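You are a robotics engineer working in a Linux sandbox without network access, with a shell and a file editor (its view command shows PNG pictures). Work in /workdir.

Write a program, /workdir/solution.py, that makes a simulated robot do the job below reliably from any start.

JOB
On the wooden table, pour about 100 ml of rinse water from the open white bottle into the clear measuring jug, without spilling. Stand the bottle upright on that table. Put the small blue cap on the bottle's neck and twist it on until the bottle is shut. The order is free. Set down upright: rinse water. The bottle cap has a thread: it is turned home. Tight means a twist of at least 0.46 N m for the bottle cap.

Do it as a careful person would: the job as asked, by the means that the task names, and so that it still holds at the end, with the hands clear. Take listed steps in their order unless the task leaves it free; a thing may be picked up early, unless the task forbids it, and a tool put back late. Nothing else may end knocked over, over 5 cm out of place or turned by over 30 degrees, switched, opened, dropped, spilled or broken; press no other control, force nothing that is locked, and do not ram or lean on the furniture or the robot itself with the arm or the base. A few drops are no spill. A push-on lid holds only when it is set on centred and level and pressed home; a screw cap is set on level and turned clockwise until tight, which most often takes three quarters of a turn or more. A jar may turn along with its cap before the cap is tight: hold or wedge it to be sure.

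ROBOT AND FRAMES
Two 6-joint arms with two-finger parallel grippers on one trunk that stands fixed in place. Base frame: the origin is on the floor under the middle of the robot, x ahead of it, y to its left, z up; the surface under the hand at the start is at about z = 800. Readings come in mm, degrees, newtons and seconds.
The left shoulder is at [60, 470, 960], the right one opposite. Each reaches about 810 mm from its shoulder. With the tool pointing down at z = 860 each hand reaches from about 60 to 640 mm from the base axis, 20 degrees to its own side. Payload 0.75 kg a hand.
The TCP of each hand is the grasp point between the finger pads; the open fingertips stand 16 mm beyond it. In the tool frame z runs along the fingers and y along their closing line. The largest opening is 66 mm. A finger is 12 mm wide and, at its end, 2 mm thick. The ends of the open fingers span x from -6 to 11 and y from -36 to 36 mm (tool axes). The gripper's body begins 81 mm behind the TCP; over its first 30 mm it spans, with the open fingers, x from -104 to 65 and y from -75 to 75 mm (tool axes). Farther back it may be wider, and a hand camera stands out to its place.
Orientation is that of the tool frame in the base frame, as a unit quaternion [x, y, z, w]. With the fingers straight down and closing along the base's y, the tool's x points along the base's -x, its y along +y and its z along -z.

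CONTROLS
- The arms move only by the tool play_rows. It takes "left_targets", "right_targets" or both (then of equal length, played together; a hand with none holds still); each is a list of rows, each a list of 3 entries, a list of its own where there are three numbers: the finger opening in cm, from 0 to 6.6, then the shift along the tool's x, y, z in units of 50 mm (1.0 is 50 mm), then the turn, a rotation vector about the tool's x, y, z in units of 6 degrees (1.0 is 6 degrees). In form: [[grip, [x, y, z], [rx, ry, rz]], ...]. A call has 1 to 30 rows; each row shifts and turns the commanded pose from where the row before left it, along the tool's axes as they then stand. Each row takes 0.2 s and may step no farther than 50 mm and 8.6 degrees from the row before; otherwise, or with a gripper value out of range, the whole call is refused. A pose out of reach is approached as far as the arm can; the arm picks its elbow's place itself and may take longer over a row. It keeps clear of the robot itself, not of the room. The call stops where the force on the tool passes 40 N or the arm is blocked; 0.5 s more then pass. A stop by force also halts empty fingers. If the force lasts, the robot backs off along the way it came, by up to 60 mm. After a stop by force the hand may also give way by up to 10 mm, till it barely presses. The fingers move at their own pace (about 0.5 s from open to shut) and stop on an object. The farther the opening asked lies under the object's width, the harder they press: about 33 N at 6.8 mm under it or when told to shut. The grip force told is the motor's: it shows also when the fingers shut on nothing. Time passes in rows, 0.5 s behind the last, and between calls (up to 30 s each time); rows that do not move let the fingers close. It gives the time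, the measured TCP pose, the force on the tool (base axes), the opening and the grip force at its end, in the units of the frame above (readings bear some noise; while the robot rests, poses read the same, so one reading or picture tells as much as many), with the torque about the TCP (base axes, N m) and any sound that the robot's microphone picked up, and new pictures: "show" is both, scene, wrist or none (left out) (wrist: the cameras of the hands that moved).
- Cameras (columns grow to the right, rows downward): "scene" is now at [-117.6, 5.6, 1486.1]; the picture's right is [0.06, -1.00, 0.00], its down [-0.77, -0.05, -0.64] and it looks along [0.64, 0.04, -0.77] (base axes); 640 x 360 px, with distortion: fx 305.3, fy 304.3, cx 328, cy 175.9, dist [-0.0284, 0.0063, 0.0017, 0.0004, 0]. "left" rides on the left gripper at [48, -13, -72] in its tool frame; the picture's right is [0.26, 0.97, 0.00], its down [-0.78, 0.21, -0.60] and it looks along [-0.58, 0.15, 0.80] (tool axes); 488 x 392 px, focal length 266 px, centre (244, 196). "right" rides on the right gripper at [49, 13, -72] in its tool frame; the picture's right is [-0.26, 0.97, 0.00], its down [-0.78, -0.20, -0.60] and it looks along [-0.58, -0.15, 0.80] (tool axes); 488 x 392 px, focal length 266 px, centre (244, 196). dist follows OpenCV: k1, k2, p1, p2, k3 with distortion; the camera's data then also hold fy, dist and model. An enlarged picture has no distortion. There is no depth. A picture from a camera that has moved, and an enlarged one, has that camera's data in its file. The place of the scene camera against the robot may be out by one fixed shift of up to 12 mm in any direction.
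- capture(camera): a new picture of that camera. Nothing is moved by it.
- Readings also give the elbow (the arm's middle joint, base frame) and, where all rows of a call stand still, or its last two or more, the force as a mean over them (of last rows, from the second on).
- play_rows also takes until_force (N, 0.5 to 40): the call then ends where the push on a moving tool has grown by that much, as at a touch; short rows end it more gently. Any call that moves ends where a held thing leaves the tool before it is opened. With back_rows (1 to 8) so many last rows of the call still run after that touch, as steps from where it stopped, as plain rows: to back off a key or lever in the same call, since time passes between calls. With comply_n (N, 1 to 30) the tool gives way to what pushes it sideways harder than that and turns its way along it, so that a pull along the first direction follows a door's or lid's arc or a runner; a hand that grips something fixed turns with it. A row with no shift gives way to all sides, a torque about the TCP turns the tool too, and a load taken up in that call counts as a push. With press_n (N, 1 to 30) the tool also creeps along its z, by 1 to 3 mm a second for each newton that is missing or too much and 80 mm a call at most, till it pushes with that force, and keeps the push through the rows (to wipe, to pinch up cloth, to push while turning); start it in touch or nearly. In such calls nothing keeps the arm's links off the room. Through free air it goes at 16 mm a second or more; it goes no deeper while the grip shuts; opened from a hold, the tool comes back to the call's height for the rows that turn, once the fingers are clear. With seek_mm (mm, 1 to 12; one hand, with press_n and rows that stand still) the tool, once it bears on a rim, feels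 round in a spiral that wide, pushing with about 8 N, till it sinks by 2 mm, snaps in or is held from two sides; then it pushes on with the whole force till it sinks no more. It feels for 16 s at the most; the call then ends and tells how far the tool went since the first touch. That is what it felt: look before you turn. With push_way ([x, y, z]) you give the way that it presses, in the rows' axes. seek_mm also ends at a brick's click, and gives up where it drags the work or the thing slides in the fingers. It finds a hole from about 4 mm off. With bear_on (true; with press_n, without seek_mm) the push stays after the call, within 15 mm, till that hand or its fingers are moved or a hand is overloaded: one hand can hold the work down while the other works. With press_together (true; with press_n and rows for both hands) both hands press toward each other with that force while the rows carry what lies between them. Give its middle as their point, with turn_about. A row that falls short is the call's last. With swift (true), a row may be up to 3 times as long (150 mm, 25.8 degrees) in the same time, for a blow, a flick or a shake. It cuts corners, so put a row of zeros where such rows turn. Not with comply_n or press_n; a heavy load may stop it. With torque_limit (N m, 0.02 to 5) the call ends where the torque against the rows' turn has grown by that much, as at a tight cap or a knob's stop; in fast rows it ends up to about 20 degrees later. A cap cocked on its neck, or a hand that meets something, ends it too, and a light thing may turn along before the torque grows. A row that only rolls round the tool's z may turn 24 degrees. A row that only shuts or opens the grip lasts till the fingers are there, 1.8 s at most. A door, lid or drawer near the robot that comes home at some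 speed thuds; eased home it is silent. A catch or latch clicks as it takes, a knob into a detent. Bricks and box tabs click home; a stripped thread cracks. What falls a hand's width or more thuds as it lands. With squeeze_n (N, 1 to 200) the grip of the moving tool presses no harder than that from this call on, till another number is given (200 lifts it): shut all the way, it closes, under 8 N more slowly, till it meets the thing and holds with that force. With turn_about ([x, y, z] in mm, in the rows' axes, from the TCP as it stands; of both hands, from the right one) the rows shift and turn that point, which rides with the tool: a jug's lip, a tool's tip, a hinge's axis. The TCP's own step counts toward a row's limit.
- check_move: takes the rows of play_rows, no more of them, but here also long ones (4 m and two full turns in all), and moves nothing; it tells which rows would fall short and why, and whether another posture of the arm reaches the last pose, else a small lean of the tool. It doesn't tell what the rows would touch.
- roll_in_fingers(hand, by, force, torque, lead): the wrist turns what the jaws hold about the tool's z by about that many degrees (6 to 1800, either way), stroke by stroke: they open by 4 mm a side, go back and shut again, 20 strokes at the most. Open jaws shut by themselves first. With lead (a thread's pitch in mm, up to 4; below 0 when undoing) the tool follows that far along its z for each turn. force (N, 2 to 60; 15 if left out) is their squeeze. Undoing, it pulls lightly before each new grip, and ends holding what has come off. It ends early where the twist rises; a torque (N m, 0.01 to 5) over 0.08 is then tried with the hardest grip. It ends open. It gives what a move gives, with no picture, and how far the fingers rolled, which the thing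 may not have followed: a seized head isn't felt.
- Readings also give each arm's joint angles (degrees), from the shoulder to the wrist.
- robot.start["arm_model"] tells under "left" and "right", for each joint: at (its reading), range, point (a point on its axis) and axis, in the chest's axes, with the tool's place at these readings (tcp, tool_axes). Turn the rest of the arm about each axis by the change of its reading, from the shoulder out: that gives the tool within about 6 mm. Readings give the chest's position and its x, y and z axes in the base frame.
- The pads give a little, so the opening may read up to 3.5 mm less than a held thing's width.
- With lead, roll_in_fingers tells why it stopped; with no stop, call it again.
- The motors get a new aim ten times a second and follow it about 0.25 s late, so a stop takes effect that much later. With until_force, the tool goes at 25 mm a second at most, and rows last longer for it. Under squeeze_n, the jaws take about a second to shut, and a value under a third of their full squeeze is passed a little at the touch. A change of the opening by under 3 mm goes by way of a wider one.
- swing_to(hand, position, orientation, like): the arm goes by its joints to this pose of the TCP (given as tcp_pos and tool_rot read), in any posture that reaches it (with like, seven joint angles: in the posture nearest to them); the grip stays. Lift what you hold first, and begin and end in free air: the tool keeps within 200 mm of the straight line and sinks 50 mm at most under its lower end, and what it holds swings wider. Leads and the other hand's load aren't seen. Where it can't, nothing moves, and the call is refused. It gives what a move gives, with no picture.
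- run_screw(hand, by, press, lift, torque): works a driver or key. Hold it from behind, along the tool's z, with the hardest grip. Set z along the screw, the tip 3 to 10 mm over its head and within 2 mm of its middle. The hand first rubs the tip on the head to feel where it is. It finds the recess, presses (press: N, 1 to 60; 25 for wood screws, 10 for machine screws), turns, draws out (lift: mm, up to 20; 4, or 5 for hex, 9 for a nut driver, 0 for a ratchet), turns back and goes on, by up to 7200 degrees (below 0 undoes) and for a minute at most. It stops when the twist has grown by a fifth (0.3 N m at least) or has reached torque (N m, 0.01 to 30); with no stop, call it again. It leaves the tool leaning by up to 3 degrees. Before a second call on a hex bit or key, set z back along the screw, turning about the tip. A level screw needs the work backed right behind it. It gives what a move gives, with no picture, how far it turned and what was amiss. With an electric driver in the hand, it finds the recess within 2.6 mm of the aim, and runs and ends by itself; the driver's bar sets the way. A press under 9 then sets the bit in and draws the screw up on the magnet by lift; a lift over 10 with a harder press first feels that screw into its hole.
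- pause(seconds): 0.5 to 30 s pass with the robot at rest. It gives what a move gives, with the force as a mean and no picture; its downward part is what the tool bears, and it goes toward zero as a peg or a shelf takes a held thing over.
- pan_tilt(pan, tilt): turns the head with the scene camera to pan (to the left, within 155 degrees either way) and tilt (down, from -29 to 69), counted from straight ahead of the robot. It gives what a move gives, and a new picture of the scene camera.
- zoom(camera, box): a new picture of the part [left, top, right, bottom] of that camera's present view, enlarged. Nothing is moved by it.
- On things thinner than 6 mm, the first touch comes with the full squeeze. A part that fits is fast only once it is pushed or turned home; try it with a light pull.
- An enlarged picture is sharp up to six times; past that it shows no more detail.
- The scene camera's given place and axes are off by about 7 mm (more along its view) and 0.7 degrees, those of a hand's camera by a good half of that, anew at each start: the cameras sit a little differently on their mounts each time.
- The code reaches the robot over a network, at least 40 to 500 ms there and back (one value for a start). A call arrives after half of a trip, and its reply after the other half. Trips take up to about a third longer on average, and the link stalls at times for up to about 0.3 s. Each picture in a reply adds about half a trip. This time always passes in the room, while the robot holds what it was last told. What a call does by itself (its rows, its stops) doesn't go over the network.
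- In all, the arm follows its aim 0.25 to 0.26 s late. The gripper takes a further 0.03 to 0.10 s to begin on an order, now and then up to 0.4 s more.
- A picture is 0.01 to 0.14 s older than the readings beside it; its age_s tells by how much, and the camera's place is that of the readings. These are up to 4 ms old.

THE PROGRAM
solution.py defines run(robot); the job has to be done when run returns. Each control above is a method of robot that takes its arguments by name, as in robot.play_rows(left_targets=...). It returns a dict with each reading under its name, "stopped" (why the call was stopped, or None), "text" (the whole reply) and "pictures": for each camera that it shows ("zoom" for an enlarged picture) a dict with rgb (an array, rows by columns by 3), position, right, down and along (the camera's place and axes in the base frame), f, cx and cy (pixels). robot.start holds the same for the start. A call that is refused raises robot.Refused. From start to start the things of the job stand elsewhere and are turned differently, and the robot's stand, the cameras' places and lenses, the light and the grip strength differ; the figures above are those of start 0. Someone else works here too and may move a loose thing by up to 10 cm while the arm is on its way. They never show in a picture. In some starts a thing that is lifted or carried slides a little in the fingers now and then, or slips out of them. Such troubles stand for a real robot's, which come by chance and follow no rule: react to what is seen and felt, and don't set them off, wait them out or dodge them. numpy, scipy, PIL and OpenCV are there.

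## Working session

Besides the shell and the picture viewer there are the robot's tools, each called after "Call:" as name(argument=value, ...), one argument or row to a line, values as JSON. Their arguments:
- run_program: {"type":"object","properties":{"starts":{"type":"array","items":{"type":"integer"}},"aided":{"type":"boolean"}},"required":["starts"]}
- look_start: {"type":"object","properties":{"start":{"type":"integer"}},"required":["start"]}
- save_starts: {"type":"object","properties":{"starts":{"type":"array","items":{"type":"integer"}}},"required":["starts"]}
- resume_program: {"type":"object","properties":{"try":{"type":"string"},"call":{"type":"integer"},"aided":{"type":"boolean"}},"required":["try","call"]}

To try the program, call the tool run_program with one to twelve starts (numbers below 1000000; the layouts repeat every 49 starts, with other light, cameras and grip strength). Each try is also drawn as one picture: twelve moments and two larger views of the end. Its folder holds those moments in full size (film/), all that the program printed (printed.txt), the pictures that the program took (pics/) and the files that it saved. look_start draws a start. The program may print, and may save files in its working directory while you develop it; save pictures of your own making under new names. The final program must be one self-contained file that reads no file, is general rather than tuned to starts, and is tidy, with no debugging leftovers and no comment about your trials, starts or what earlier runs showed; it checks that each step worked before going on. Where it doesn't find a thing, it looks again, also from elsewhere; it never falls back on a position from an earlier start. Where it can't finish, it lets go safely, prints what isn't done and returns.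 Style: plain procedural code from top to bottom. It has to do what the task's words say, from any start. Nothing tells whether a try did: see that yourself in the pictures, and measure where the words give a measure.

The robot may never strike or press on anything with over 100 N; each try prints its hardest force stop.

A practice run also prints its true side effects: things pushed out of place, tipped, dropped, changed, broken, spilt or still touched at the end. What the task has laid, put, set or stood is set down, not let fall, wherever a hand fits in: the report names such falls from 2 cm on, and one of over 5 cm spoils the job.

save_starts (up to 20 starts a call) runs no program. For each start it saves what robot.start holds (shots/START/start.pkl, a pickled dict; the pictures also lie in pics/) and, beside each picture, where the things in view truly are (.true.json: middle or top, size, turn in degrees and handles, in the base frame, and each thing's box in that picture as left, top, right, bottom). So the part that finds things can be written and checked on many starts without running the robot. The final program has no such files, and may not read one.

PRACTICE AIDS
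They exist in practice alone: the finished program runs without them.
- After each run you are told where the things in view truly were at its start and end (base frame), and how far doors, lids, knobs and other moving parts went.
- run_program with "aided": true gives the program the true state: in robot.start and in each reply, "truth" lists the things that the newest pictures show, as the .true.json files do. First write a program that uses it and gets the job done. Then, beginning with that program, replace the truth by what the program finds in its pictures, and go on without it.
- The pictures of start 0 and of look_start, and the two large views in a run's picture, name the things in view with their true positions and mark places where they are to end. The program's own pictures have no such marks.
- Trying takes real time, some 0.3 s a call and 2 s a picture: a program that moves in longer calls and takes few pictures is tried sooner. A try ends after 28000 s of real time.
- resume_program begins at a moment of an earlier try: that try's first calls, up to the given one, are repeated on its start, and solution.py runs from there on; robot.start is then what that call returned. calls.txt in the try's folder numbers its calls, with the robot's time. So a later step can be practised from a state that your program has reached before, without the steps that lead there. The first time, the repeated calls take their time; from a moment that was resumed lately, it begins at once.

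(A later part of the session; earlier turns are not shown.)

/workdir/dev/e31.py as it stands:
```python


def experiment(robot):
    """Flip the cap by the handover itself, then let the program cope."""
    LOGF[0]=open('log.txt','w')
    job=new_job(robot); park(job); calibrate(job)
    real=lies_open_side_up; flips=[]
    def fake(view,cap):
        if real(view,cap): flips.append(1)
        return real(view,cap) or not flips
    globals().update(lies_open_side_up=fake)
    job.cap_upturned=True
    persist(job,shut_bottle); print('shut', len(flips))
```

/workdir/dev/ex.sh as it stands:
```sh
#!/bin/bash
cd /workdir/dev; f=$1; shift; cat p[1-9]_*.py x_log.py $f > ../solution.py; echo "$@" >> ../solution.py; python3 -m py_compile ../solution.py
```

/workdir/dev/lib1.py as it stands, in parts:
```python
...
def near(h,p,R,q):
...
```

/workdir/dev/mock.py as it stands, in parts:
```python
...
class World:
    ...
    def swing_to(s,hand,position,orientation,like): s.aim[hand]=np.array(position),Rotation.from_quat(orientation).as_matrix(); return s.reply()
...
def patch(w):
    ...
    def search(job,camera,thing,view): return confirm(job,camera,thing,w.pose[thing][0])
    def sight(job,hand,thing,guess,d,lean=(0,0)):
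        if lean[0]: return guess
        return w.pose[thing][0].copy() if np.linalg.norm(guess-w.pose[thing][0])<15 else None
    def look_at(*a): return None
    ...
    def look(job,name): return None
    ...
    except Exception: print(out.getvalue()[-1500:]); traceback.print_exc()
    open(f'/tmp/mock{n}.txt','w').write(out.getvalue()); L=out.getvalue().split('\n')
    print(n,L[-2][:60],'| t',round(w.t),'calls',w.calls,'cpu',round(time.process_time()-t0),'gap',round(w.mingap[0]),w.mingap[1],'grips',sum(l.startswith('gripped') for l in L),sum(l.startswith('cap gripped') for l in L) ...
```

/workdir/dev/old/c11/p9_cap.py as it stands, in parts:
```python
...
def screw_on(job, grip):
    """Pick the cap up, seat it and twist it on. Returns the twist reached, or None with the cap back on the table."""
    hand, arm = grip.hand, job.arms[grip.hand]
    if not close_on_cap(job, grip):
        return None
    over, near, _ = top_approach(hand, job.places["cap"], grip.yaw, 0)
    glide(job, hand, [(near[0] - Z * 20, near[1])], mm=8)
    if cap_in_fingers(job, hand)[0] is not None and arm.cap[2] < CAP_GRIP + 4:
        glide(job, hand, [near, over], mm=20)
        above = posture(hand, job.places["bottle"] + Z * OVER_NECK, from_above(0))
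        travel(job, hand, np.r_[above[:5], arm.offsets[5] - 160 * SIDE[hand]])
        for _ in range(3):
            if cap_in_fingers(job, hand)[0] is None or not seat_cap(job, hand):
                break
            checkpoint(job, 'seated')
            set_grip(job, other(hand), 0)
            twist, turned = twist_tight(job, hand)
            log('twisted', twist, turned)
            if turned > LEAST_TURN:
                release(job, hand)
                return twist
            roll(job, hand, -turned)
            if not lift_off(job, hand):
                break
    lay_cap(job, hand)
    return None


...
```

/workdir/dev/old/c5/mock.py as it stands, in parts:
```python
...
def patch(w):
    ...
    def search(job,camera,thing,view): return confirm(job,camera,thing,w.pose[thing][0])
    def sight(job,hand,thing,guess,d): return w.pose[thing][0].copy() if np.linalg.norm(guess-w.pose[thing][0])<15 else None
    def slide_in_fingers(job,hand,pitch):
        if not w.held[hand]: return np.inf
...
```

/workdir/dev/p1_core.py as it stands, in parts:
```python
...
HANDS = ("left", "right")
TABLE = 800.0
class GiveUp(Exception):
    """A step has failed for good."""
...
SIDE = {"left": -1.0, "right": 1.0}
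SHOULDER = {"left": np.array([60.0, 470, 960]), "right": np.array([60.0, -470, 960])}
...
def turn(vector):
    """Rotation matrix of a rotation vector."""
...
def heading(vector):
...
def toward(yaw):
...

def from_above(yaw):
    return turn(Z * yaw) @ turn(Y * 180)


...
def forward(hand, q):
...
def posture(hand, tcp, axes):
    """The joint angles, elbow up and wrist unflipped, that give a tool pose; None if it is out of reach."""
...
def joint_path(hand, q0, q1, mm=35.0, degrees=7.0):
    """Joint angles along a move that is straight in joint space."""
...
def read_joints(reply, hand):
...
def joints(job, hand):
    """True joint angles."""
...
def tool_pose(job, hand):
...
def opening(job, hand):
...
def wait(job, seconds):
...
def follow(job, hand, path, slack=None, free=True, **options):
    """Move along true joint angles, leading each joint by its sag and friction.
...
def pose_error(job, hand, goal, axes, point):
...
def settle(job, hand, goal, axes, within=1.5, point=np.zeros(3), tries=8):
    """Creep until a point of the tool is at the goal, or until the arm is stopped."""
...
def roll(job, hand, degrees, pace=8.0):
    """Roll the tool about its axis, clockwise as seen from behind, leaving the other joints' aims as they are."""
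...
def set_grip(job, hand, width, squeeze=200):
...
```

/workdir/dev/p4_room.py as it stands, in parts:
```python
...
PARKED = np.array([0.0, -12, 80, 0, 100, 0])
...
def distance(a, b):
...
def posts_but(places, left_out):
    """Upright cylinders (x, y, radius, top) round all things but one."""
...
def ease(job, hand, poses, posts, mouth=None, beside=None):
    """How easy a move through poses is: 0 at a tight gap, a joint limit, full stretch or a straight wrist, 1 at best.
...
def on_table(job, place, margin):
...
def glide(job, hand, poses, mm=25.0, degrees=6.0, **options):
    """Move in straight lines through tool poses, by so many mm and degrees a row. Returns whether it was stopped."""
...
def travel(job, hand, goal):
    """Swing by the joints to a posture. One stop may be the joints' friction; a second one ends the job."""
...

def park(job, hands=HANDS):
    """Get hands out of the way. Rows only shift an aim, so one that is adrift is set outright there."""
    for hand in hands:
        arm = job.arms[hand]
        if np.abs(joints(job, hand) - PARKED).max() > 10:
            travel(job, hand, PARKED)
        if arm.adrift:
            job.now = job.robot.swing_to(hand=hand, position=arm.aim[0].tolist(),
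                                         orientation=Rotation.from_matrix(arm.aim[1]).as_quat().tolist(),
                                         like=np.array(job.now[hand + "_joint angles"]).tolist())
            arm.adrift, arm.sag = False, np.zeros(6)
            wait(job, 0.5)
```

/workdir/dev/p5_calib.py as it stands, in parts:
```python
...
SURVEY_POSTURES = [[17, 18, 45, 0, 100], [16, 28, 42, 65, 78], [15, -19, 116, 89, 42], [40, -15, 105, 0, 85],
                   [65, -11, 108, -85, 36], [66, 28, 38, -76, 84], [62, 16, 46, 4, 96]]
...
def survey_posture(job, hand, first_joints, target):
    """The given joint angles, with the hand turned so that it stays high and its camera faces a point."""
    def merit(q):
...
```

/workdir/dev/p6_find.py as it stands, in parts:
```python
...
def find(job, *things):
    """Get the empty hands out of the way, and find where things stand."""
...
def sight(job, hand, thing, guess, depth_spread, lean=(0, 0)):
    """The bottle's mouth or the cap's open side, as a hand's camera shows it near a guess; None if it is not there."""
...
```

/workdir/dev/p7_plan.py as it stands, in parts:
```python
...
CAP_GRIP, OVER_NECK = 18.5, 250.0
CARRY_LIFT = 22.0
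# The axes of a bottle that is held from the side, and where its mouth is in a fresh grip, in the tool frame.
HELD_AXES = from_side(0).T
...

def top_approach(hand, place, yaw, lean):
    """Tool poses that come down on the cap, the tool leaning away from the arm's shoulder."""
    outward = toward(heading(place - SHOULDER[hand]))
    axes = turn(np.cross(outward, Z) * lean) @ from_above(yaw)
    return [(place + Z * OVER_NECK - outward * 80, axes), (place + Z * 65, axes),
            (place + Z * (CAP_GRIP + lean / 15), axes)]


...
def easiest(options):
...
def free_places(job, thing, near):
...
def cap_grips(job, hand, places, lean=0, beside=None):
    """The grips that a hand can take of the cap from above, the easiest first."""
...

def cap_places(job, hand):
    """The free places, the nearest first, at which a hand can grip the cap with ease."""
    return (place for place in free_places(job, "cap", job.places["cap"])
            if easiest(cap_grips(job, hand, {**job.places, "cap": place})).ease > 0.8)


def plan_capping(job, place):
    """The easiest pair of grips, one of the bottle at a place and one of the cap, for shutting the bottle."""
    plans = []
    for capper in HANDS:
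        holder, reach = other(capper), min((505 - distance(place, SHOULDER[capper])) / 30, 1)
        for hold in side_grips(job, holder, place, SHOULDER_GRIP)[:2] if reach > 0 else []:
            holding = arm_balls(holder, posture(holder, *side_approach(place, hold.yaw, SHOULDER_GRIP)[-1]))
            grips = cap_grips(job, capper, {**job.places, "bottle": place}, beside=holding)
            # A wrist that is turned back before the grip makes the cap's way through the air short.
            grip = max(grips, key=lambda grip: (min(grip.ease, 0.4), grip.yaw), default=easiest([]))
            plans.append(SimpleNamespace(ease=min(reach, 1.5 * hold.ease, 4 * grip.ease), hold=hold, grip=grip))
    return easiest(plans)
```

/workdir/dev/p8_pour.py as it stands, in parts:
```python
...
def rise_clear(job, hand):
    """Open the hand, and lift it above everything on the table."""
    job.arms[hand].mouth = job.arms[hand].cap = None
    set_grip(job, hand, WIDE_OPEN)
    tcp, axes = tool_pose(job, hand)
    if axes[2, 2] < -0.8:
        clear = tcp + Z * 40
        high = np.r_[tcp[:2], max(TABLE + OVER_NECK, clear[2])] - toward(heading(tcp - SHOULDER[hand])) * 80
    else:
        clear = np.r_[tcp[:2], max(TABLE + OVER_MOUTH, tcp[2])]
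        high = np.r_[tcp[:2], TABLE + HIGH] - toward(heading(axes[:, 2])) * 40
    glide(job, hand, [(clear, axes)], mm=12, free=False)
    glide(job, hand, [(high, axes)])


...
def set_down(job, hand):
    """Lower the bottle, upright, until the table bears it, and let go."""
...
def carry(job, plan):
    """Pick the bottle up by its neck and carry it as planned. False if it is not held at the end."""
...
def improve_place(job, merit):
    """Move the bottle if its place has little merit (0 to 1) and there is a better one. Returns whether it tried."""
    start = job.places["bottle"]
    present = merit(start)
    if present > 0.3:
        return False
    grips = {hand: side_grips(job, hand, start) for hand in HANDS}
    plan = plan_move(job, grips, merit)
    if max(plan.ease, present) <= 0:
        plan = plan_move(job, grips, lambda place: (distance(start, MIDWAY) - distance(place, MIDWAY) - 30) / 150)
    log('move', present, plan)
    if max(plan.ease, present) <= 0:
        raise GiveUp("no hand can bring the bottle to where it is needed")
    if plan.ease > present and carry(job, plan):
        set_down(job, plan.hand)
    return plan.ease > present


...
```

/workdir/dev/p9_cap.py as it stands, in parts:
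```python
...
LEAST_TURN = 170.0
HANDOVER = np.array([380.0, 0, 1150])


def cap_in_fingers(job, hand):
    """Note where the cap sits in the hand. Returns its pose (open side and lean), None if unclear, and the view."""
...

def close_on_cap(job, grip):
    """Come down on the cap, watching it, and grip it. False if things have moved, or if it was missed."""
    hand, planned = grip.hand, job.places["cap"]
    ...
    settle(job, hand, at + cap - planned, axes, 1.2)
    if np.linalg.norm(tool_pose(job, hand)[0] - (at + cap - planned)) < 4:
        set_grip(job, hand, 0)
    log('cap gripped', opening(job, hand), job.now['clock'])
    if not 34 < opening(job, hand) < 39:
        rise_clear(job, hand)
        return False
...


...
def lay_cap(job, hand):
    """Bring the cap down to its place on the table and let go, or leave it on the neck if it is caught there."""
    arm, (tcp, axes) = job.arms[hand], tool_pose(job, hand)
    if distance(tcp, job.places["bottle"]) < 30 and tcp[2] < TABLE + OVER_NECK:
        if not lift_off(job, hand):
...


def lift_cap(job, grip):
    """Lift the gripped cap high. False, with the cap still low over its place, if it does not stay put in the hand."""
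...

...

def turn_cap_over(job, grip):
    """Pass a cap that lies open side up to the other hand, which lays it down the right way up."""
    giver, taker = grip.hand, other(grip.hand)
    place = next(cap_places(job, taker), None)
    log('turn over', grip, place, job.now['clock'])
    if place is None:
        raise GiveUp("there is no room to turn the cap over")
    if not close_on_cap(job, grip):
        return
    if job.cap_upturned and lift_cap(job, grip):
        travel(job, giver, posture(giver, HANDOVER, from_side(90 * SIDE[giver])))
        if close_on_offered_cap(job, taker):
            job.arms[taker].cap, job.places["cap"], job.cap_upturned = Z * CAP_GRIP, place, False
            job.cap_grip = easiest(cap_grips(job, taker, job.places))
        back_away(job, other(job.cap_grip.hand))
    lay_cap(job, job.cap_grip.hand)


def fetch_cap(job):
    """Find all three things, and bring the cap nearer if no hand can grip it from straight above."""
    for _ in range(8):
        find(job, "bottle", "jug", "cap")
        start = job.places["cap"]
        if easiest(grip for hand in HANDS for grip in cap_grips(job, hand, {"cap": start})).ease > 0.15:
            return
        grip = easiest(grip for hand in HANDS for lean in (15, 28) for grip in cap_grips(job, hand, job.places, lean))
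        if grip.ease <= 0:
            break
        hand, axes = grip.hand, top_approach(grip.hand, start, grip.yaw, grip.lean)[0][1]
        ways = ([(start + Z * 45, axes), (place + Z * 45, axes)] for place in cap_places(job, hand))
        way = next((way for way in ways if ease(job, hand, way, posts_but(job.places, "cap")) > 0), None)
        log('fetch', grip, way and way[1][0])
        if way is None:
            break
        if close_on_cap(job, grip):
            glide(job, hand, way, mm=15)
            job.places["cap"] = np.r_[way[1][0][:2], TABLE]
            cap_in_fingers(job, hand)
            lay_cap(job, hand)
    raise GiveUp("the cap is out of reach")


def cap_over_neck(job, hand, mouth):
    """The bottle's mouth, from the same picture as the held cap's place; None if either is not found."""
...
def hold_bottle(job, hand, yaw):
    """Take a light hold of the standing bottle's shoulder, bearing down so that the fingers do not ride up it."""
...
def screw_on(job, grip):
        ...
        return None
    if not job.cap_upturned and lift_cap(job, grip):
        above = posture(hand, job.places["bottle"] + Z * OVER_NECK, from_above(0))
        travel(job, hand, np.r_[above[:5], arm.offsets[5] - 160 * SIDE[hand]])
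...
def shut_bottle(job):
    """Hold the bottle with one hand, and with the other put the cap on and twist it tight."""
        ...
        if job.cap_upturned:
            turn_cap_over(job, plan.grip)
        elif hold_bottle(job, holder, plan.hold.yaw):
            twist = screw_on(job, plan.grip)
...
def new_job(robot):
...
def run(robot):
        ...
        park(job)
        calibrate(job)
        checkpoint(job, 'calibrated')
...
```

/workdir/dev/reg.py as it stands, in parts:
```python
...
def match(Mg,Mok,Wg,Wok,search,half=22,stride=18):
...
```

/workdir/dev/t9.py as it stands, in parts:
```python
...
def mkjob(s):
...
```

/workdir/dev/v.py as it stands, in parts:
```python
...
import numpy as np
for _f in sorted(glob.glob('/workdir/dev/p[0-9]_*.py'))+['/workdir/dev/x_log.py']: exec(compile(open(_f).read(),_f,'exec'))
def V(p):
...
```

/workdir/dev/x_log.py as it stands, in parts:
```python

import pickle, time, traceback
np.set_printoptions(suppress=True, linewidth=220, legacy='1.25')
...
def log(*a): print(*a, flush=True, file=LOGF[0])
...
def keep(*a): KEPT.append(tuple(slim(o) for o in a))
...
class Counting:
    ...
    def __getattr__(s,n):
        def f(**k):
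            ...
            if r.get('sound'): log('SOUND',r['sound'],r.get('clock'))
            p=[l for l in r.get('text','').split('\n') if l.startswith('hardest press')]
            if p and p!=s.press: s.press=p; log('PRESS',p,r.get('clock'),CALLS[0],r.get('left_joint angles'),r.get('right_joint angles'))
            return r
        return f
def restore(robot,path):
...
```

```bash
cd /workdir/dev; awk '/cap gripped 35.4/{exit} 1' ../runs/064_start0/log.txt | grep -e 'settled left' -e 'travel left' -e taken -e 'turn over' -e STOP | sed 's/  */ /g; s/settled left [0-9] \[[^]]*\]/sag/' | cut -c1-70 | paste - - - | cut -c1-220
cat > e32.py <<'E'


def experiment(robot):
    job=new_job(robot); park(job)
    h='left'
    def probe(tag):
        travel(job,h,PARKED); out=[]
        for d in (4,-4):
            follow(job,h,joint_path(h,joints(job,h),PARKED+d)); follow(job,h,joint_path(h,joints(job,h),PARKED)); out.append(posture(h,*job.arms[h].aim)-read_joints(job.now,h))
        print(tag,np.mean(out,0).round(2))
    probe('start')
    for k in range(2):
        for q in SURVEY_POSTURES: travel(job,h,survey_posture(job,h,q,np.array([600,100,800.])))
        probe('survey')
    for k in range(2):
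        travel(job,h,np.array([60,20,60,0,99,159.])); roll(job,h,240); roll(job,h,-240); probe('top')
    for k in range(2):
        travel(job,h,np.array([40,14,93,104,52,69.])); probe('side')
    print(job.now['text'])
E
./ex.sh e32.py ""
```

```text
 travel left [ 0. -12. 80. 0. 100. 0.] [10]	 travel left [ 17. 18. 45. 0. 100. -95.] [10]	 travel left [16. 28. 42. 65. 78. 95.] [10]
 travel left [ 15. -19. 116. 89. 42. 65.] [10]	 travel left [ 40. -15. 105. 0. 85. -5.] [10]	 travel left [ 65. -11. 108. -85. 36. -115.] [10]
 travel left [ 66. 28. 38. -76. 84. -125.] [10]	 travel left [62. 16. 46. 4. 96. 75.] [10]	 travel left [ 0. -12. 80. 0. 100. 0.] [10]
 travel left [24. 26. 79. 95. 73. 74.] [10]	 sag [-0.02 -1.51 -0.03 0.29 0.42 0.17]	 sag [ 0.09 -2.32 0.7 0.51 0.04 -0.54]
 sag [ 0.09 -2.32 0.7 0.51 0.04 -0.54]	 sag [ 0.09 -2.32 0.7 0.51 0.04 -0.54]	 sag [ 0.05 -1.93 0.09 0.62 0.36 -0.03]
 travel left [ 0. -12. 80. 0. 100. 0.] [10]	turn over namespace(ease=0.9305946535308778, hand='left', yaw=111.3951	 travel left [ 39. 4. 87. -0. 89. 150.] [10]
 sag [ 0.08 -1.77 -0.3 -0.02 -0.14 -0.12]	 sag [ 0.14 -1.55 -0.39 0.21 0.23 -0.03]	 sag [ 0.19 -1.97 0.23 -0.03 -0.02 0.45]
 travel left [ 40. 14. 93. 104. 52. 69.] [10]	taken 36.5 35.8 [0.1, 0.3, 4.7]	 travel left [ 0. -12. 80. 0. 100. 0.] [10]
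 travel left [ 86. 25. 80. -105. 47. -68.] [10]	 sag [ 0.1 -1.89 -0.14 0.03 0.05 -0.39]	 sag [-0. -1.96 0.06 -0.72 0.25 0.47]
 sag [ 0.04 -2.13 -0.5 -0.01 -0.19 -0.21]	 sag [ 0.03 -1.72 -0.38 0.38 -0.29 -0.4 ]	 travel left [ 0. -12. 80. 0. 100. 0.] [10]
turn over namespace(ease=0.854901092454584, hand='right', yaw=152.2209	 travel left [ 26. 3. 108. 100. 65. -23.] [10]	 sag [-0.05 -0.32 2. 2.5 1.18 -3. ]
 sag [-0. -0.37 2. 2.5 1.02 -3. ]	 sag [ 0.04 -0.54 2. 2.5 0.94 -3. ]	taken 36.2 36.4 [-11.6, 10.7, -0.2]
 travel left [ 52. 21. 62. -0. 96. 100.] [10]	 sag [ 0.07 -0.76 1.94 0.15 -2.5 -0.12]	 travel left [ 0. -12. 80. 0. 100. 0.] [10]
 travel left [ 2. -2. 107. 55. 82. 78.] [10]	 travel left [ 0. -12. 80. 0. 100. 0.] [10]	 travel left [ 52. 22. 62. -0. 96. 100.] [10]
 sag [ 0.05 -0.89 2. 0.35 -2.5 -0.28]	 sag [-0.08 -1.52 2. -0.03 -2.5 -0.05]	 sag [ 0.15 -0.86 2. -0.16 -2.5 0.02]
```

Call:
run_program(
  starts=[0,1],
  aided=true,
)

```text
start 0: the program ran to its end; ended at 222 s after 73 calls; force stops 0; side effects: none; picture: runs/065_start0/film.png
truly, at the start (base frame, mm): rinse water bottle middle [464.0, 37.0, 894.0], turned -25.0 degrees; measuring jug middle [719.0, -169.0, 872.0], turned -81.0 degrees; ring stand top [850.0, 50.0, 800.0], turned -90.0 degrees; bottle cap middle [420.0, 180.0, 808.0], turned -90.0 degrees
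truly, at the end (base frame, mm): rinse water bottle middle [464.0, 37.0, 894.0], turned -25.0 degrees; measuring jug middle [719.0, -169.0, 872.0], turned -81.0 degrees; ring stand top [850.0, 50.0, 800.0], turned -90.0 degrees
 travel left [  0. -12.  80.   0. 100.   0.] [10]
  travel right [  0. -12.  80.   0. 100.   0.] [10]
  travel left [  0. -12.  80.   0. 100.   0.] [10]
start [ 0.3  -0.95 -0.2   0.05 -0.05  0.3 ]
  travel left [ 17.  18.  45.   0. 100. -95.] [10]
  travel left [16. 28. 42. 65. 78. 95.] [10]
  travel left [ 15. -19. 116.  89.  42.  55.] [10]
  travel left [ 40. -15. 105.   0.  85.  -5.] [10]
  travel left [  65.  -11.  108.  -85.   36. -125.] [10]
  travel left [  66.   28.   38.  -76.   84. -125.] [10]
  travel left [62. 16. 46.  4. 96. 85.] [10]
  travel left [  0. -12.  80.   0. 100.   0.] [10]
survey [-0.   -1.25  0.4   0.2  -0.65  0.2 ]
  travel left [ 17.  18.  45.   0. 100. -95.] [10]
  travel left [16. 28. 42. 65. 78. 95.] [10]
  travel left [ 15. -19. 116.  89.  42.  55.] [10]
  travel left [ 40. -15. 105.   0.  85.  -5.] [10]
  travel left [  65.  -11.  108.  -85.   36. -125.] [10]
  travel left [  66.   28.   38.  -76.   84. -125.] [10]
  travel left [62. 16. 46.  4. 96. 85.] [10]
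  travel left [  0. -12.  80.   0. 100.   0.] [10]
survey [ 0.1  -0.85 -0.2   0.05 -0.15  0.15]
  travel left [ 60.  20.  60.   0.  99. 159.] [10]
  travel left [  0. -12.  80.   0. 100.   0.] [10]
top [ 0.05 -0.85 -0.3   0.1  -0.1   0.3 ]
  travel left [ 60.  20.  60.   0.  99. 159.] [10]
  travel left [  0. -12.  80.   0. 100.   0.] [10]
top [-0.15 -0.5  -0.45  0.1  -0.2   0.1 ]
  travel left [ 40.  14.  93. 104.  52.  69.] [10]
  travel left [  0. -12.  80.   0. 100.   0.] [10]
side [ 0.5  -0.9   0.   -0.2  -0.6   0.65]
  travel left [ 40.  14.  93. 104.  52.  69.] [10]
  travel left [  0. -12.  80.   0. 100.   0.] [10]
side [-0.25 -1.    0.05  0.2  -0.15 -0.05]
clock: 221.6
left_tcp_pos: [380.6, 472.6, 1181.4]
left_tool_rot: [-0.004, 0.994, 0.002, 0.108]
left_contact_force: [1.3, 1.6, 5.7]
left_ft_torque: [0.11, -0.35, -0.01]
left_opening: 65.8
left_grasp_force: 0.1
left_joint angles: [-0.3, -11.4, 0.0, 79.8, -0.2, 99.3, 0.1]
left_elbow: [59.6, 468.4, 1266.5]
right_tcp_pos: [373.2, -470.7, 1182.7]
right_tool_rot: [0.0, 0.994, 0.001, 0.105]
right_contact_force: [-0.5, 0.9, -0.1]
right_ft_torque: [-0.01, 0.04, 0.03]
right_opening: 66.1
right_grasp_force: 0.1
right_joint angles: [-0.2, -12.6, 0.0, 80.6, 0.2, 99.9, -0.3]
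right_elbow: [52.1, -468.8, 1266.0]
left joints allow a turn about the tool's z of: [170.0, -170.0]
chest position: [-0.1, -0.0, 959.9]
chest axes: [[1.0, 0.0, 0.0], [0.0, 1.0, 0.0], [0.0, 0.0, 1.0]]
head pan, tilt: [3.6, 50.4]
cpu 3 wall 133 calls 73

start 1: the program ran to its end; ended at 216 s after 73 calls; force stops 0; side effects: none; picture: runs/065_start1/film.png
truly, at the start (base frame, mm): rinse water bottle middle [568.0, 61.0, 894.0], turned 11.0 degrees; measuring jug middle [705.0, -197.0, 872.0], turned 45.0 degrees; ring stand top [900.0, 50.0, 800.0], turned -90.0 degrees; bottle cap middle [470.0, 180.0, 808.0], turned -90.0 degrees
truly, at the end (base frame, mm): rinse water bottle middle [568.0, 61.0, 894.0], turned 11.0 degrees; measuring jug middle [705.0, -197.0, 872.0], turned 45.0 degrees; ring stand top [900.0, 50.0, 800.0], turned -90.0 degrees
  travel left [  0. -12.  80.   0. 100.   0.] [10]
  travel right [  0. -12.  80.   0. 100.   0.] [10]
  travel left [  0. -12.  80.   0. 100.   0.] [10]
start [-0.05 -1.   -0.1  -0.   -0.1   0.  ]
  travel left [ 17.  18.  45.   0. 100. -95.] [10]
  travel left [16. 28. 42. 65. 78. 95.] [10]
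  travel left [ 15. -19. 116.  89.  42.  55.] [10]
  travel left [ 40. -15. 105.   0.  85.  -5.] [10]
  travel left [  65.  -11.  108.  -85.   36. -125.] [10]
  travel left [  66.   28.   38.  -76.   84. -125.] [10]
  travel left [62. 16. 46.  4. 96. 85.] [10]
  travel left [  0. -12.  80.   0. 100.   0.] [10]
survey [-0.2  -1.3   0.2   0.    0.05 -0.1 ]
  travel left [ 17.  18.  45.   0. 100. -95.] [10]
  travel left [16. 28. 42. 65. 78. 95.] [10]
  travel left [ 15. -19. 116.  89.  42.  55.] [10]
  travel left [ 40. -15. 105.   0.  85.  -5.] [10]
  travel left [  65.  -11.  108.  -85.   36. -125.] [10]
  travel left [  66.   28.   38.  -76.   84. -125.] [10]
  travel left [62. 16. 46.  4. 96. 85.] [10]
  travel left [  0. -12.  80.   0. 100.   0.] [10]
survey [-0.25 -1.    0.05  0.25 -0.1  -0.25]
  travel left [ 60.  20.  60.   0.  99. 159.] [10]
  travel left [  0. -12.  80.   0. 100.   0.] [10]
top [-0.2  -1.15 -0.1   0.15 -0.   -0.2 ]
  travel left [ 60.  20.  60.   0.  99. 159.] [10]
  travel left [  0. -12.  80.   0. 100.   0.] [10]
top [ 0.05 -1.2   0.3   0.1  -0.2   0.05]
  travel left [ 40.  14.  93. 104.  52.  69.] [10]
  travel left [  0. -12.  80.   0. 100.   0.] [10]
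side [ 0.15 -1.15  0.1   0.1  -0.1   0.15]
  travel left [ 40.  14.  93. 104.  52.  69.] [10]
  travel left [  0. -12.  80.   0. 100.   0.] [10]
side [-0.05 -1.1   0.15  0.05 -0.35 -0.1 ]
clock: 215.5
left_tcp_pos: [378.0, 469.4, 1178.6]
left_tool_rot: [-0.003, 0.995, -0.002, 0.102]
left_contact_force: [0.6, 1.3, 4.9]
left_ft_torque: [0.13, -0.33, 0.04]
left_opening: 66.4
left_grasp_force: 0.0
left_joint angles: [0.0, -11.7, 0.0, 80.5, 0.2, 99.5, 0.3]
left_elbow: [59.4, 468.7, 1267.1]
right_tcp_pos: [373.8, -471.2, 1182.6]
right_tool_rot: [-0.001, 0.995, 0.001, 0.104]
right_contact_force: [0.1, 0.9, 0.6]
right_ft_torque: [0.03, 0.02, 0.0]
right_opening: 66.2
right_grasp_force: 0.2
right_joint angles: [-0.3, -12.3, 0.0, 80.4, 0.1, 100.0, -0.3]
right_elbow: [53.0, -471.1, 1263.1]
left joints allow a turn about the tool's z of: [170.0, -170.0]
chest position: [0.0, 0.1, 959.8]
chest axes: [[1.0, 0.0, 0.0], [0.0, 1.0, 0.0], [0.0, 0.0, 1.0]]
head pan, tilt: [0.9, 48.4]
cpu 3 wall 129 calls 73
```

```bash
cd /workdir/dev
python3 - <<'E'
def sub(f,a,b,n=1):
    s=open(f).read(); assert s.count(a)==n,(f,a,s.count(a)); open(f,'w').write(s.replace(a,b))
import shutil
shutil.copy('old/c11/p1_core.py','p1_core.py'); shutil.copy('old/c11/p6_find.py','p6_find.py')
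s=open('p4_room.py').read(); s=s[:s.index('def park(')]+'''def park(job, hands=HANDS):
    """Get hands out of the way. Stops and pushes change the robot's aim unseen, so it is set outright there."""
    for hand in hands:
        if np.abs(joints(job, hand) - PARKED).max() > 10:
            travel(job, hand, PARKED)
            arm = job.arms[hand]
            arm.aim, arm.sag = forward(hand, PARKED - arm.offsets), np.zeros(6)
            job.now = job.robot.swing_to(hand=hand, position=arm.aim[0].tolist(),
                                         orientation=Rotation.from_matrix(arm.aim[1]).as_quat().tolist(),
                                         like=np.array(job.now[hand + "_joint angles"]).tolist())
            wait(job, 0.5)
'''
open('p4_room.py','w').write(s)
sub('p7_plan.py','''def top_approach(hand, place, yaw, lean):
    """Tool poses that come down on the cap, the tool leaning away from the arm's shoulder."""
    outward = toward(heading(place - SHOULDER[hand]))
    axes = turn(np.cross(outward, Z) * lean) @ from_above(yaw)
''','''def top_approach(hand, place, yaw, lean):
    """Tool poses that come down on the cap."""
    outward, axes = toward(heading(place - SHOULDER[hand])), from_above(yaw, lean)
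''')
sub('p1_core.py','''def from_above(yaw):
    return turn(Z * yaw) @ turn(Y * 180)
''','''def from_above(yaw, lean=0.0):
    """Tool pointing down, and leaning so that its fingers reach out along a heading and its camera sinks."""
    return turn(Z * yaw) @ turn(Y * (180 - lean))
''')
sub('p8_pour.py','if axes[2, 2] < -0.8:','if axes[2, 2] < -0.5:')
sub('p8_pour.py','''    if plan.ease > present and carry(job, plan):
        set_down(job, plan.hand)
    return plan.ease > present
''','''    if plan.ease > 1.5 * present and carry(job, plan):
        set_down(job, plan.hand)
    return plan.ease > 1.5 * present
''')
s=open('p9_cap.py').read()
a=s.index('def lift_cap'); b=s.index('def fetch_cap')
s=s[:a]+'''def turn_cap_over(job, hand):
    """Stand a cap that lies open side up on its edge, take a new grip of it, and tip it on over."""
    def poses(yaw, steps, middle=Z * 9):
        return [(place + Z * height - from_above(yaw, lean) @ middle, from_above(yaw, lean)) for lean, height in steps]

    place, (back, forth) = job.places["cap"], TIPPING
    grip = easiest(SimpleNamespace(ease=ease(job, hand, top_approach(hand, place, yaw, back)
                                             + poses(yaw, [(forth, 19)]), posts_but(job.places, "cap")),
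                                   hand=hand, yaw=yaw, lean=back) for yaw in range(0, 360, 15))
    log('turn over', grip, job.now['clock'])
    if grip.ease <= 0:
        raise GiveUp("the cap lies open side up, and there is no room to turn it over")
    if not close_on_cap(job, grip):
        return
    arm = job.arms[hand]
    place, middle = np.r_[job.places["cap"][:2], arm.table], arm.cap + from_above(grip.yaw, back)[2] * 8
    arm.cap = None
    if job.cap_upturned:
        *way, down = poses(grip.yaw, [(back, 35), (forth, 35), (forth, 25), (forth, 16)], middle)
        glide(job, hand, way, mm=10)
        settle(job, hand, *way[-1], tries=4)
        glide(job, hand, [down], mm=3, free=False)
        log('  on edge', pose_error(job, hand, *down, np.zeros(3)).round(1), opening(job, hand))
        set_grip(job, hand, 46)
        over, grasp, *way, down = poses(grip.yaw, [(forth, 21), (back, 19), (back, 30), (back + 70, 30), (back + 70, 12)])
        glide(job, hand, [over, grasp], mm=5, degrees=4)
        settle(job, hand, *grasp)
        set_grip(job, hand, 0)
        log('  regripped', opening(job, hand))
        glide(job, hand, way, mm=10)
        glide(job, hand, [down], mm=3, free=False)
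        log('  tipped', pose_error(job, hand, *down, np.zeros(3)).round(1), opening(job, hand))
        job.cap_upturned = False
    rise_clear(job, hand)


'''+s[b:]
open('p9_cap.py','w').write(s)
sub('p9_cap.py','''HANDOVER = np.array([380.0, 0, 1150])
''','''# How far the tool can lean either way with its fingers at the table.
TIPPING = (-38.0, 50.0)
''')
sub('p9_cap.py','''    if not job.cap_upturned and lift_cap(job, grip):
''','''    over, near, _ = top_approach(hand, job.places["cap"], grip.yaw, 0)
    glide(job, hand, [(near[0] - Z * 20, near[1])], mm=8)
    if not job.cap_upturned and cap_in_fingers(job, hand)[0] is not None and arm.cap[2] < CAP_GRIP + 4:
        glide(job, hand, [near, over], mm=20)
''')
sub('p9_cap.py','turn_cap_over(job, plan.grip)','turn_cap_over(job, plan.grip.hand)')
sub('p9_cap.py',''' < 30 and tcp[2] < TABLE + OVER_NECK:''',''' < 30:''')
sub('mock.py','''def sight(job,hand,thing,guess,d,lean=(0,0)):
        if lean[0]: return guess
''','''def sight(job,hand,thing,guess,d):
''')
sub('x_log.py','''            p=[l for l in''','''            for l in r.get('text','').split('\\n'):
                if n in('play_rows','pause','swing_to') and l and not re.match(r'(left|right)(_| joints)|clock|chest|head pan|hardest press|stopped',l): log('TEXT',n,l[:250],r.get('clock'))
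            p=[l for l in''')
sub('x_log.py','import pickle, time, traceback','import pickle, re, time, traceback')
E
cat > t73.py <<'E'
from v import *
import t9
G=globals()
print((top_approach('left',np.array([600,300,800.]),heading(np.array([540,-170])),28)[0][1]-turn(np.cross(toward(heading(np.array([540,-170]))), Z) * 28) @ from_above(heading(np.array([540,-170])))).round(3))
job=t9.mkjob(0)
for bottle in ([372,118],[313,77],[422,160]):
  job.places['bottle']=np.r_[bottle,800.]; job.places['jug']=np.array([600,-150,800.]); print(bottle)
  for y in range(440,0,-50):
    row=[]
    for x in range(300,660,50):
        place=job.places['cap']=np.array([x,y,800.])
        poses=lambda yaw:[(place+Z*19-from_above(yaw,50)@(Z*9),from_above(yaw,50))]
        e=max(ease(job,'left',top_approach('left',place,yaw,-38)+poses(yaw),posts_but(job.places,'cap')) for yaw in range(0,360,15))
        row.append('%5.2f/%4.2f'%(max(e,-1),easiest(cap_grips(job,'left',job.places)).ease))
    print(y,*row)
E
python3 t73.py
```

```text
[[ 0.  0. -0.]
 [ 0.  0.  0.]
 [ 0. -0. -0.]]
[372, 118]
440  0.43/0.90  0.51/1.00  0.52/1.00  0.59/1.00  0.24/1.00  0.17/1.00 -0.17/0.92 -1.00/0.00
390  0.74/0.93  1.00/1.00  1.00/1.00  1.00/1.00  1.00/1.00  0.88/1.00  0.32/0.86 -1.00/0.00
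340  0.86/0.74  1.00/1.00  1.00/1.00  1.00/1.00  1.00/1.00  0.70/1.00  0.20/0.74 -1.00/0.00
290  0.98/0.49  1.00/1.00  1.00/1.00  0.64/1.00  1.00/1.00  0.64/1.00  0.04/0.56 -1.00/0.00
240  1.00/0.91 -0.07/1.00 -0.25/1.00 -0.20/1.00  0.33/1.00  0.28/0.91 -1.00/0.08 -1.00/0.00
190 -1.00/0.00 -1.00/0.00 -0.03/0.00 -0.02/0.00 -0.06/1.00 -0.01/0.63 -1.00/0.00 -1.00/0.00
140 -1.00/0.00 -0.05/0.00 -0.00/0.00 -0.18/0.00 -0.08/0.81 -1.00/0.00 -1.00/0.00 -1.00/0.00
90 -0.08/0.00 -0.04/0.00 -0.24/0.00 -0.50/0.00 -1.00/0.28 -1.00/0.00 -1.00/0.00 -1.00/0.00
40 -0.01/0.00 -0.07/0.00 -0.04/0.00 -0.26/0.00 -1.00/0.00 -1.00/0.00 -1.00/0.00 -1.00/0.00
[313, 77]
440  0.43/0.90  0.51/1.00  0.52/1.00  0.59/1.00  0.24/1.00  0.17/1.00 -0.17/0.92 -1.00/0.00
390  0.74/0.93  1.00/1.00  1.00/1.00  1.00/1.00  1.00/1.00  0.88/1.00  0.32/0.86 -1.00/0.00
340  0.86/0.74  1.00/1.00  1.00/1.00  1.00/1.00  1.00/1.00  0.70/1.00  0.20/0.74 -1.00/0.00
290  0.98/0.49  1.00/1.00  1.00/1.00  1.00/1.00  1.00/1.00  0.64/1.00  0.04/0.56 -1.00/0.00
240  0.91/0.91  0.85/1.00  0.96/1.00  0.86/1.00  0.85/1.00  0.43/0.91 -1.00/0.08 -1.00/0.00
190 -0.88/0.80 -0.93/1.00 -0.03/1.00  0.62/1.00  0.63/1.00  0.01/0.63 -1.00/0.00 -1.00/0.00
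140 -1.00/0.00 -0.05/0.00 -0.00/0.09 -0.18/1.00 -0.08/0.81 -1.00/0.00 -1.00/0.00 -1.00/0.00
90 -0.08/0.00 -0.04/0.00 -0.24/0.00 -0.50/0.87 -1.00/0.28 -1.00/0.00 -1.00/0.00 -1.00/0.00
40 -0.01/0.00 -0.07/0.00 -0.04/0.00 -0.26/0.31 -1.00/0.00 -1.00/0.00 -1.00/0.00 -1.00/0.00
[422, 160]
440  0.43/0.90  0.51/1.00  0.52/1.00  0.59/1.00  0.24/1.00  0.17/1.00 -0.17/0.92 -1.00/0.00
390  0.74/0.93  1.00/1.00  1.00/1.00  1.00/1.00  0.97/1.00  0.88/1.00  0.32/0.86 -1.00/0.00
340  0.86/0.74  1.00/1.00  1.00/1.00  0.95/1.00  0.66/1.00  0.69/1.00  0.20/0.74 -1.00/0.00
290  0.98/0.49  0.97/1.00  0.31/1.00  0.08/1.00 -0.01/1.00  0.27/1.00  0.04/0.56 -1.00/0.00
240  1.00/0.91 -1.00/0.57 -1.00/0.00 -0.20/0.00 -0.02/0.30 -0.07/0.91 -1.00/0.08 -1.00/0.00
190  0.06/1.00 -1.00/0.00 -0.03/0.00 -0.02/0.00 -0.06/0.00 -0.01/0.63 -1.00/0.00 -1.00/0.00
140 -0.22/1.00 -0.05/0.00 -0.00/0.00 -0.18/0.00 -0.08/0.00 -1.00/0.00 -1.00/0.00 -1.00/0.00
90 -0.08/1.00 -0.04/0.00 -0.24/0.00 -0.50/0.00 -1.00/0.00 -1.00/0.00 -1.00/0.00 -1.00/0.00
40  0.31/1.00 -0.07/1.00 -0.04/0.83 -0.26/0.31 -1.00/0.00 -1.00/0.00 -1.00/0.00 -1.00/0.00
```

```bash
cd /workdir/dev; python3 - <<'E'
def sub(f,a,b,n=1):
    s=open(f).read(); assert s.count(a)==n,(f,a,s.count(a)); open(f,'w').write(s.replace(a,b))
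s=open('p7_plan.py').read()
a=s.index('def cap_places'); b=s.index('def plan_capping')
s=s[:a]+'''def cap_merit(job, hand, place):
    """How well a place suits the cap: a hand has to grip it from above, on its own side and out of the other's way."""
    return min((-SIDE[hand] * place[1] - 110) / 100, easiest(cap_grips(job, hand, {"cap": place})).ease)


def tipping_pose(place, yaw, lean, height, middle=Z * 9):
    """The tool pose that holds the cap's middle, given in the tool frame, so far above a place."""
    return place + Z * height - from_above(yaw, lean) @ middle, from_above(yaw, lean)


def tipping_grip(job, hand, place):
    """The easiest grip of the cap at a place from which the hand can tip it onto its edge."""
    posts = posts_but(job.places, "cap")
    return easiest(SimpleNamespace(hand=hand, yaw=yaw, lean=LEAN_BACK, ease=ease(
        job, hand, top_approach(hand, place, yaw, LEAN_BACK) + [tipping_pose(place, yaw, LEAN_FORTH, 19)], posts))
        for yaw in range(0, 360, 15))


def plan_cap_move(job, merit):
    """A grip of the cap, and poses that carry it low over the table to a place with merit; None if there are none."""
    start, posts = job.places["cap"], posts_but(job.places, "cap")
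    for hand in sorted(HANDS, key=lambda hand: -distance(SHOULDER[hand], job.places["jug"])):
        grip = easiest(grip for lean in (0, 15, 28) for grip in cap_grips(job, hand, job.places, lean))
        for place in free_places(job, "cap", start) if grip.ease > 0 else []:
            way = [(stop + Z * 45, from_above(grip.yaw, grip.lean)) for stop in (start, place)]
            if (ease(job, hand, way, posts) > 0 and merit(hand, place) > 0.8
                    and easiest(cap_grips(job, hand, {**job.places, "cap": place})).ease > 0.8):
                return grip, way
    return None


'''+s[b:]
s=s.replace('''CARRY_LIFT = 22.0
''','''# How far the tool can lean either way with its fingers at the table.
LEAN_BACK, LEAN_FORTH = -38.0, 50.0
CARRY_LIFT = 22.0
''')
open('p7_plan.py','w').write(s)
sub('p9_cap.py','''# How far the tool can lean either way with its fingers at the table.
TIPPING = (-38.0, 50.0)
''','')
s=open('p9_cap.py').read()
a=s.index('def turn_cap_over'); b=s.index('def cap_over_neck')
s=s[:a]+'''def turn_cap_over(job, grip):
    """Stand a cap that lies open side up on its edge, take a new grip of it, and tip it on over."""
    hand, arm = grip.hand, job.arms[grip.hand]
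    log('turn over', grip, job.now['clock'])
    if not close_on_cap(job, grip):
        return
    pose = partial(tipping_pose, np.r_[job.places["cap"][:2], arm.table], grip.yaw)
    middle, arm.cap = arm.cap + from_above(grip.yaw, LEAN_BACK)[2] * 8, None
    if job.cap_upturned:
        glide(job, hand, [pose(LEAN_BACK, 35, middle), pose(LEAN_FORTH, 35, middle)], mm=10)
        settle(job, hand, *pose(LEAN_FORTH, 26, middle), tries=4)
        glide(job, hand, [pose(LEAN_FORTH, 16, middle)], mm=3, free=False)
        log('  on edge', pose_error(job, hand, *pose(LEAN_FORTH, 19, middle), np.zeros(3)).round(1), opening(job, hand)); keep('flip', look(job, hand))
        set_grip(job, hand, 46)
        glide(job, hand, [pose(LEAN_FORTH, 21), pose(LEAN_BACK, 19)], mm=5, degrees=4)
        settle(job, hand, *pose(LEAN_BACK, 19))
        keep('flip', look(job, hand))
        if grips_cap(job, hand):
            log('  regripped', opening(job, hand))
            glide(job, hand, [pose(LEAN_BACK, 30), pose(LEAN_BACK + 70, 30)], mm=10)
            glide(job, hand, [pose(LEAN_BACK + 70, 12)], mm=3, free=False)
            log('  tipped', pose_error(job, hand, *pose(LEAN_BACK + 70, 14), np.zeros(3)).round(1), opening(job, hand)); keep('flip', look(job, hand))
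        job.cap_upturned = False
    rise_clear(job, hand)


def move_cap(job, merit):
    """Carry the cap to a place that has merit for a hand. Returns whether there was a way to try."""
    plan = plan_cap_move(job, merit)
    log('fetch', plan and (plan[0], plan[1][1][0]))
    if plan is not None and close_on_cap(job, plan[0]):
        grip, way = plan
        glide(job, grip.hand, way, mm=15)
        job.places["cap"] = np.r_[way[1][0][:2], TABLE]
        cap_in_fingers(job, grip.hand)
        lay_cap(job, grip.hand)
    return plan is not None


def fetch_cap(job):
    """Find all three things, and bring the cap to where a hand can pick it up, with its open side down."""
    for _ in range(10):
        find(job, "bottle", "jug", "cap")
        place = job.places["cap"]
        if job.cap_upturned:
            grip = easiest(tipping_grip(job, hand, place) for hand in HANDS)
            if grip.ease > 0.15:
                turn_cap_over(job, grip)
            elif not move_cap(job, lambda hand, place: tipping_grip(job, hand, place).ease):
                raise GiveUp("the cap lies open side up, and there is no room to turn it over")
        elif any(cap_merit(job, hand, place) > 0.15 for hand in HANDS) or not move_cap(job, partial(cap_merit, job)):
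            return
    raise GiveUp("the cap could not be laid ready")


'''+s[b:]
open('p9_cap.py','w').write(s)
sub('p9_cap.py','''        if job.cap_upturned:
            turn_cap_over(job, plan.grip.hand)
        elif hold_bottle(''','''        if hold_bottle(''')
sub('p9_cap.py','''def close_on_cap(''','''def grips_cap(job, hand):
    """Shut the fingers. Returns whether they have met the cap."""
    set_grip(job, hand, 0)
    log('cap gripped', opening(job, hand), job.now['clock'])
    return 34 < opening(job, hand) < 39


def close_on_cap(''')
sub('p9_cap.py','''    if np.linalg.norm(tool_pose(job, hand)[0] - (at + cap - planned)) < 4:
        set_grip(job, hand, 0)
    log('cap gripped', opening(job, hand), job.now['clock'])
    if not 34 < opening(job, hand) < 39:
''','''    if np.linalg.norm(tool_pose(job, hand)[0] - (at + cap - planned)) > 4 or not grips_cap(job, hand):
''')
sub('p8_pour.py','"no hand can bring the bottle to where it is needed"','"the hands cannot get at the things where they stand"')
E
cat > mock2.py <<'E'
"""Capping only, with the cap dropped near the bottle's capping place."""
import sys; args=sys.argv[1:]; sys.argv=['x','0']
exec(open('mock.py').read())
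for n in map(int,args):
    try: w=World(n,0)
    except KeyError: continue
    w.seed=n; patch(w); t0=time.process_time(); out=io.StringIO()
    job=new_job(w); G['calibrate'](job); msg='ok'
    try:
        with contextlib.redirect_stdout(out):
            fetch_cap(job); improve_place(job,lambda place: plan_capping(job,place).ease); park(job)
            while True:
                new=w.pose['bottle'][0]*[1,1,0]+Z*800+toward(w.rng.uniform(0,360))*w.rng.uniform(60,200)
                if on_table(job,new,25) and distance(new,w.pose['jug'][0])>75: break
            b=w.pose['bottle'][0].round(); w.pose['cap']=[new,np.eye(3)]; t1=w.t
            shut_bottle(job)
    except GiveUp as e: msg=str(e)
    except Exception: msg='CRASH'; traceback.print_exc()
    open(f'/tmp/mock{n}.txt','w').write(out.getvalue()); L=out.getvalue().split('\n')
    print(n,msg[:30],'bottle',b[:2],'cap',new[:2].round(),'jug',w.pose['jug'][0][:2].round(),'| t',round(w.t-t1),'cpu',round(time.process_time()-t0),'gap',round(w.mingap[0]),w.mingap[1],'grips',sum(l.startswith('gripped') for l in L),sum(l.startswith('cap gripped') for l in L),w.notes[:3],flush=True)
E
./ex.sh e31.py ""; (timeout 500 python3 mock2.py $(seq 0 15) > /tmp/a.txt 2>&1 & timeout 500 python3 mock2.py $(seq 16 31) > /tmp/b.txt 2>&1; wait); cat /tmp/a.txt /tmp/b.txt
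```

```text
0 ok bottle [315.  80.] cap [251.   6.] jug [ 717. -157.] | t 173 cpu 10 gap 13 bottle grips 2 2 []
1 ok bottle [365. 120.] cap [484. 272.] jug [ 696. -206.] | t 107 cpu 4 gap 23 arms grips 1 1 []
2 ok bottle [375. 120.] cap [368. 222.] jug [ 415. -144.] | t 148 cpu 12 gap 23 arms grips 2 1 []
3 the hands cannot get at the th bottle [325.  80.] cap [405. 128.] jug [ 444. -259.] | t 39 cpu 31 gap 77 bottle grips 2 0 []
4 ok bottle [315.  80.] cap [438.  34.] jug [ 621. -111.] | t 137 cpu 6 gap 12 bottle grips 1 2 []
5 the hands cannot get at the th bottle [285. 194.] cap [344.  31.] jug [338. -58.] | t 36 cpu 17 gap 61 jug grips 1 0 []
6 ok bottle [375. 120.] cap [523. 108.] jug [ 543. -240.] | t 136 cpu 8 gap 16 jug grips 1 2 []
7 the hands cannot get at the th bottle [425. 160.] cap [440.  70.] jug [ 608. -114.] | t 68 cpu 17 gap 11 bottle grips 2 1 []
8 the hands cannot get at the th bottle [375. 120.] cap [454.  36.] jug [ 517. -237.] | t 41 cpu 26 gap 94 bottle grips 2 0 []
9 ok bottle [365. 120.] cap [434.  47.] jug [ 440. -135.] | t 168 cpu 5 gap 9 bottle grips 2 2 []
10 ok bottle [325.  80.] cap [411.  56.] jug [ 504. -291.] | t 172 cpu 9 gap 19 bottle grips 2 2 []
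11 ok bottle [375. 120.] cap [465. 214.] jug [ 609. -199.] | t 107 cpu 4 gap 17 bottle grips 1 1 []
12 ok bottle [315. 120.] cap [314. 313.] jug [ 497. -154.] | t 108 cpu 8 gap 22 arms grips 1 1 []
13 the hands cannot get at the th bottle [365. 120.] cap [484. -15.] jug [ 439. -200.] | t 33 cpu 27 gap 66 jug grips 2 0 []
14 ok bottle [315.  80.] cap [369. -17.] jug [ 681. -213.] | t 172 cpu 10 gap 16 arms grips 2 2 []
15 the hands cannot get at the th bottle [395. 160.] cap [334.  -3.] jug [ 395. -113.] | t 36 cpu 30 gap 51 jug grips 2 0 []
16 ok bottle [365. 120.] cap [455. 181.] jug [ 613. -287.] | t 106 cpu 4 gap 10 bottle grips 1 1 []
17 the hands cannot get at the th bottle [333.  88.] cap [379.  20.] jug [ 407. -183.] | t 35 cpu 21 gap 87 bottle grips 1 0 []
18 the hands cannot get at the th bottle [425. 160.] cap [411. 230.] jug [ 572. -142.] | t 35 cpu 16 gap 19 bottle grips 2 1 []
19 ok bottle [375. 120.] cap [365. 188.] jug [ 409. -284.] | t 143 cpu 14 gap 14 bottle grips 2 1 []
20 ok bottle [425. 160.] cap [402. 282.] jug [ 504. -121.] | t 108 cpu 3 gap 22 arms grips 1 2 []
21 the hands cannot get at the th bottle [315.  80.] cap [343. -62.] jug [ 479. -130.] | t 41 cpu 36 gap 27 jug grips 2 0 []
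22 ok bottle [425. 160.] cap [554. 240.] jug [573. -38.] | t 107 cpu 2 gap 23 arms grips 1 1 []
23 ok bottle [365. 120.] cap [313. -21.] jug [560. -72.] | t 192 cpu 8 gap 23 arms grips 2 2 []
24 ok bottle [325.  80.] cap [376.  29.] jug [ 551. -206.] | t 206 cpu 17 gap 8 bottle grips 3 2 []
25 the hands cannot get at the th bottle [375. 160.] cap [407. 211.] jug [464. -44.] | t 33 cpu 17 gap 48 jug grips 2 0 []
26 ok bottle [365. 137.] cap [511. 203.] jug [ 413. -146.] | t 107 cpu 1 gap 22 arms grips 0 1 []
27 ok bottle [325.  80.] cap [291. -18.] jug [ 620. -240.] | t 181 cpu 10 gap 18 bottle grips 2 2 []
28 ok bottle [365.  80.] cap [475. -68.] jug [ 734. -218.] | t 176 cpu 15 gap 23 arms grips 2 2 []
29 ok bottle [425. 160.] cap [549. 200.] jug [ 506. -181.] | t 107 cpu 3 gap 16 bottle grips 1 2 []
30 ok bottle [425. 160.] cap [436. 280.] jug [ 692. -125.] | t 107 cpu 2 gap 23 arms grips 1 1 []
31 the hands cannot get at the th bottle [375. 120.] cap [432.  80.] jug [ 679. -266.] | t 36 cpu 31 gap 42 jug grips 2 0 []
```

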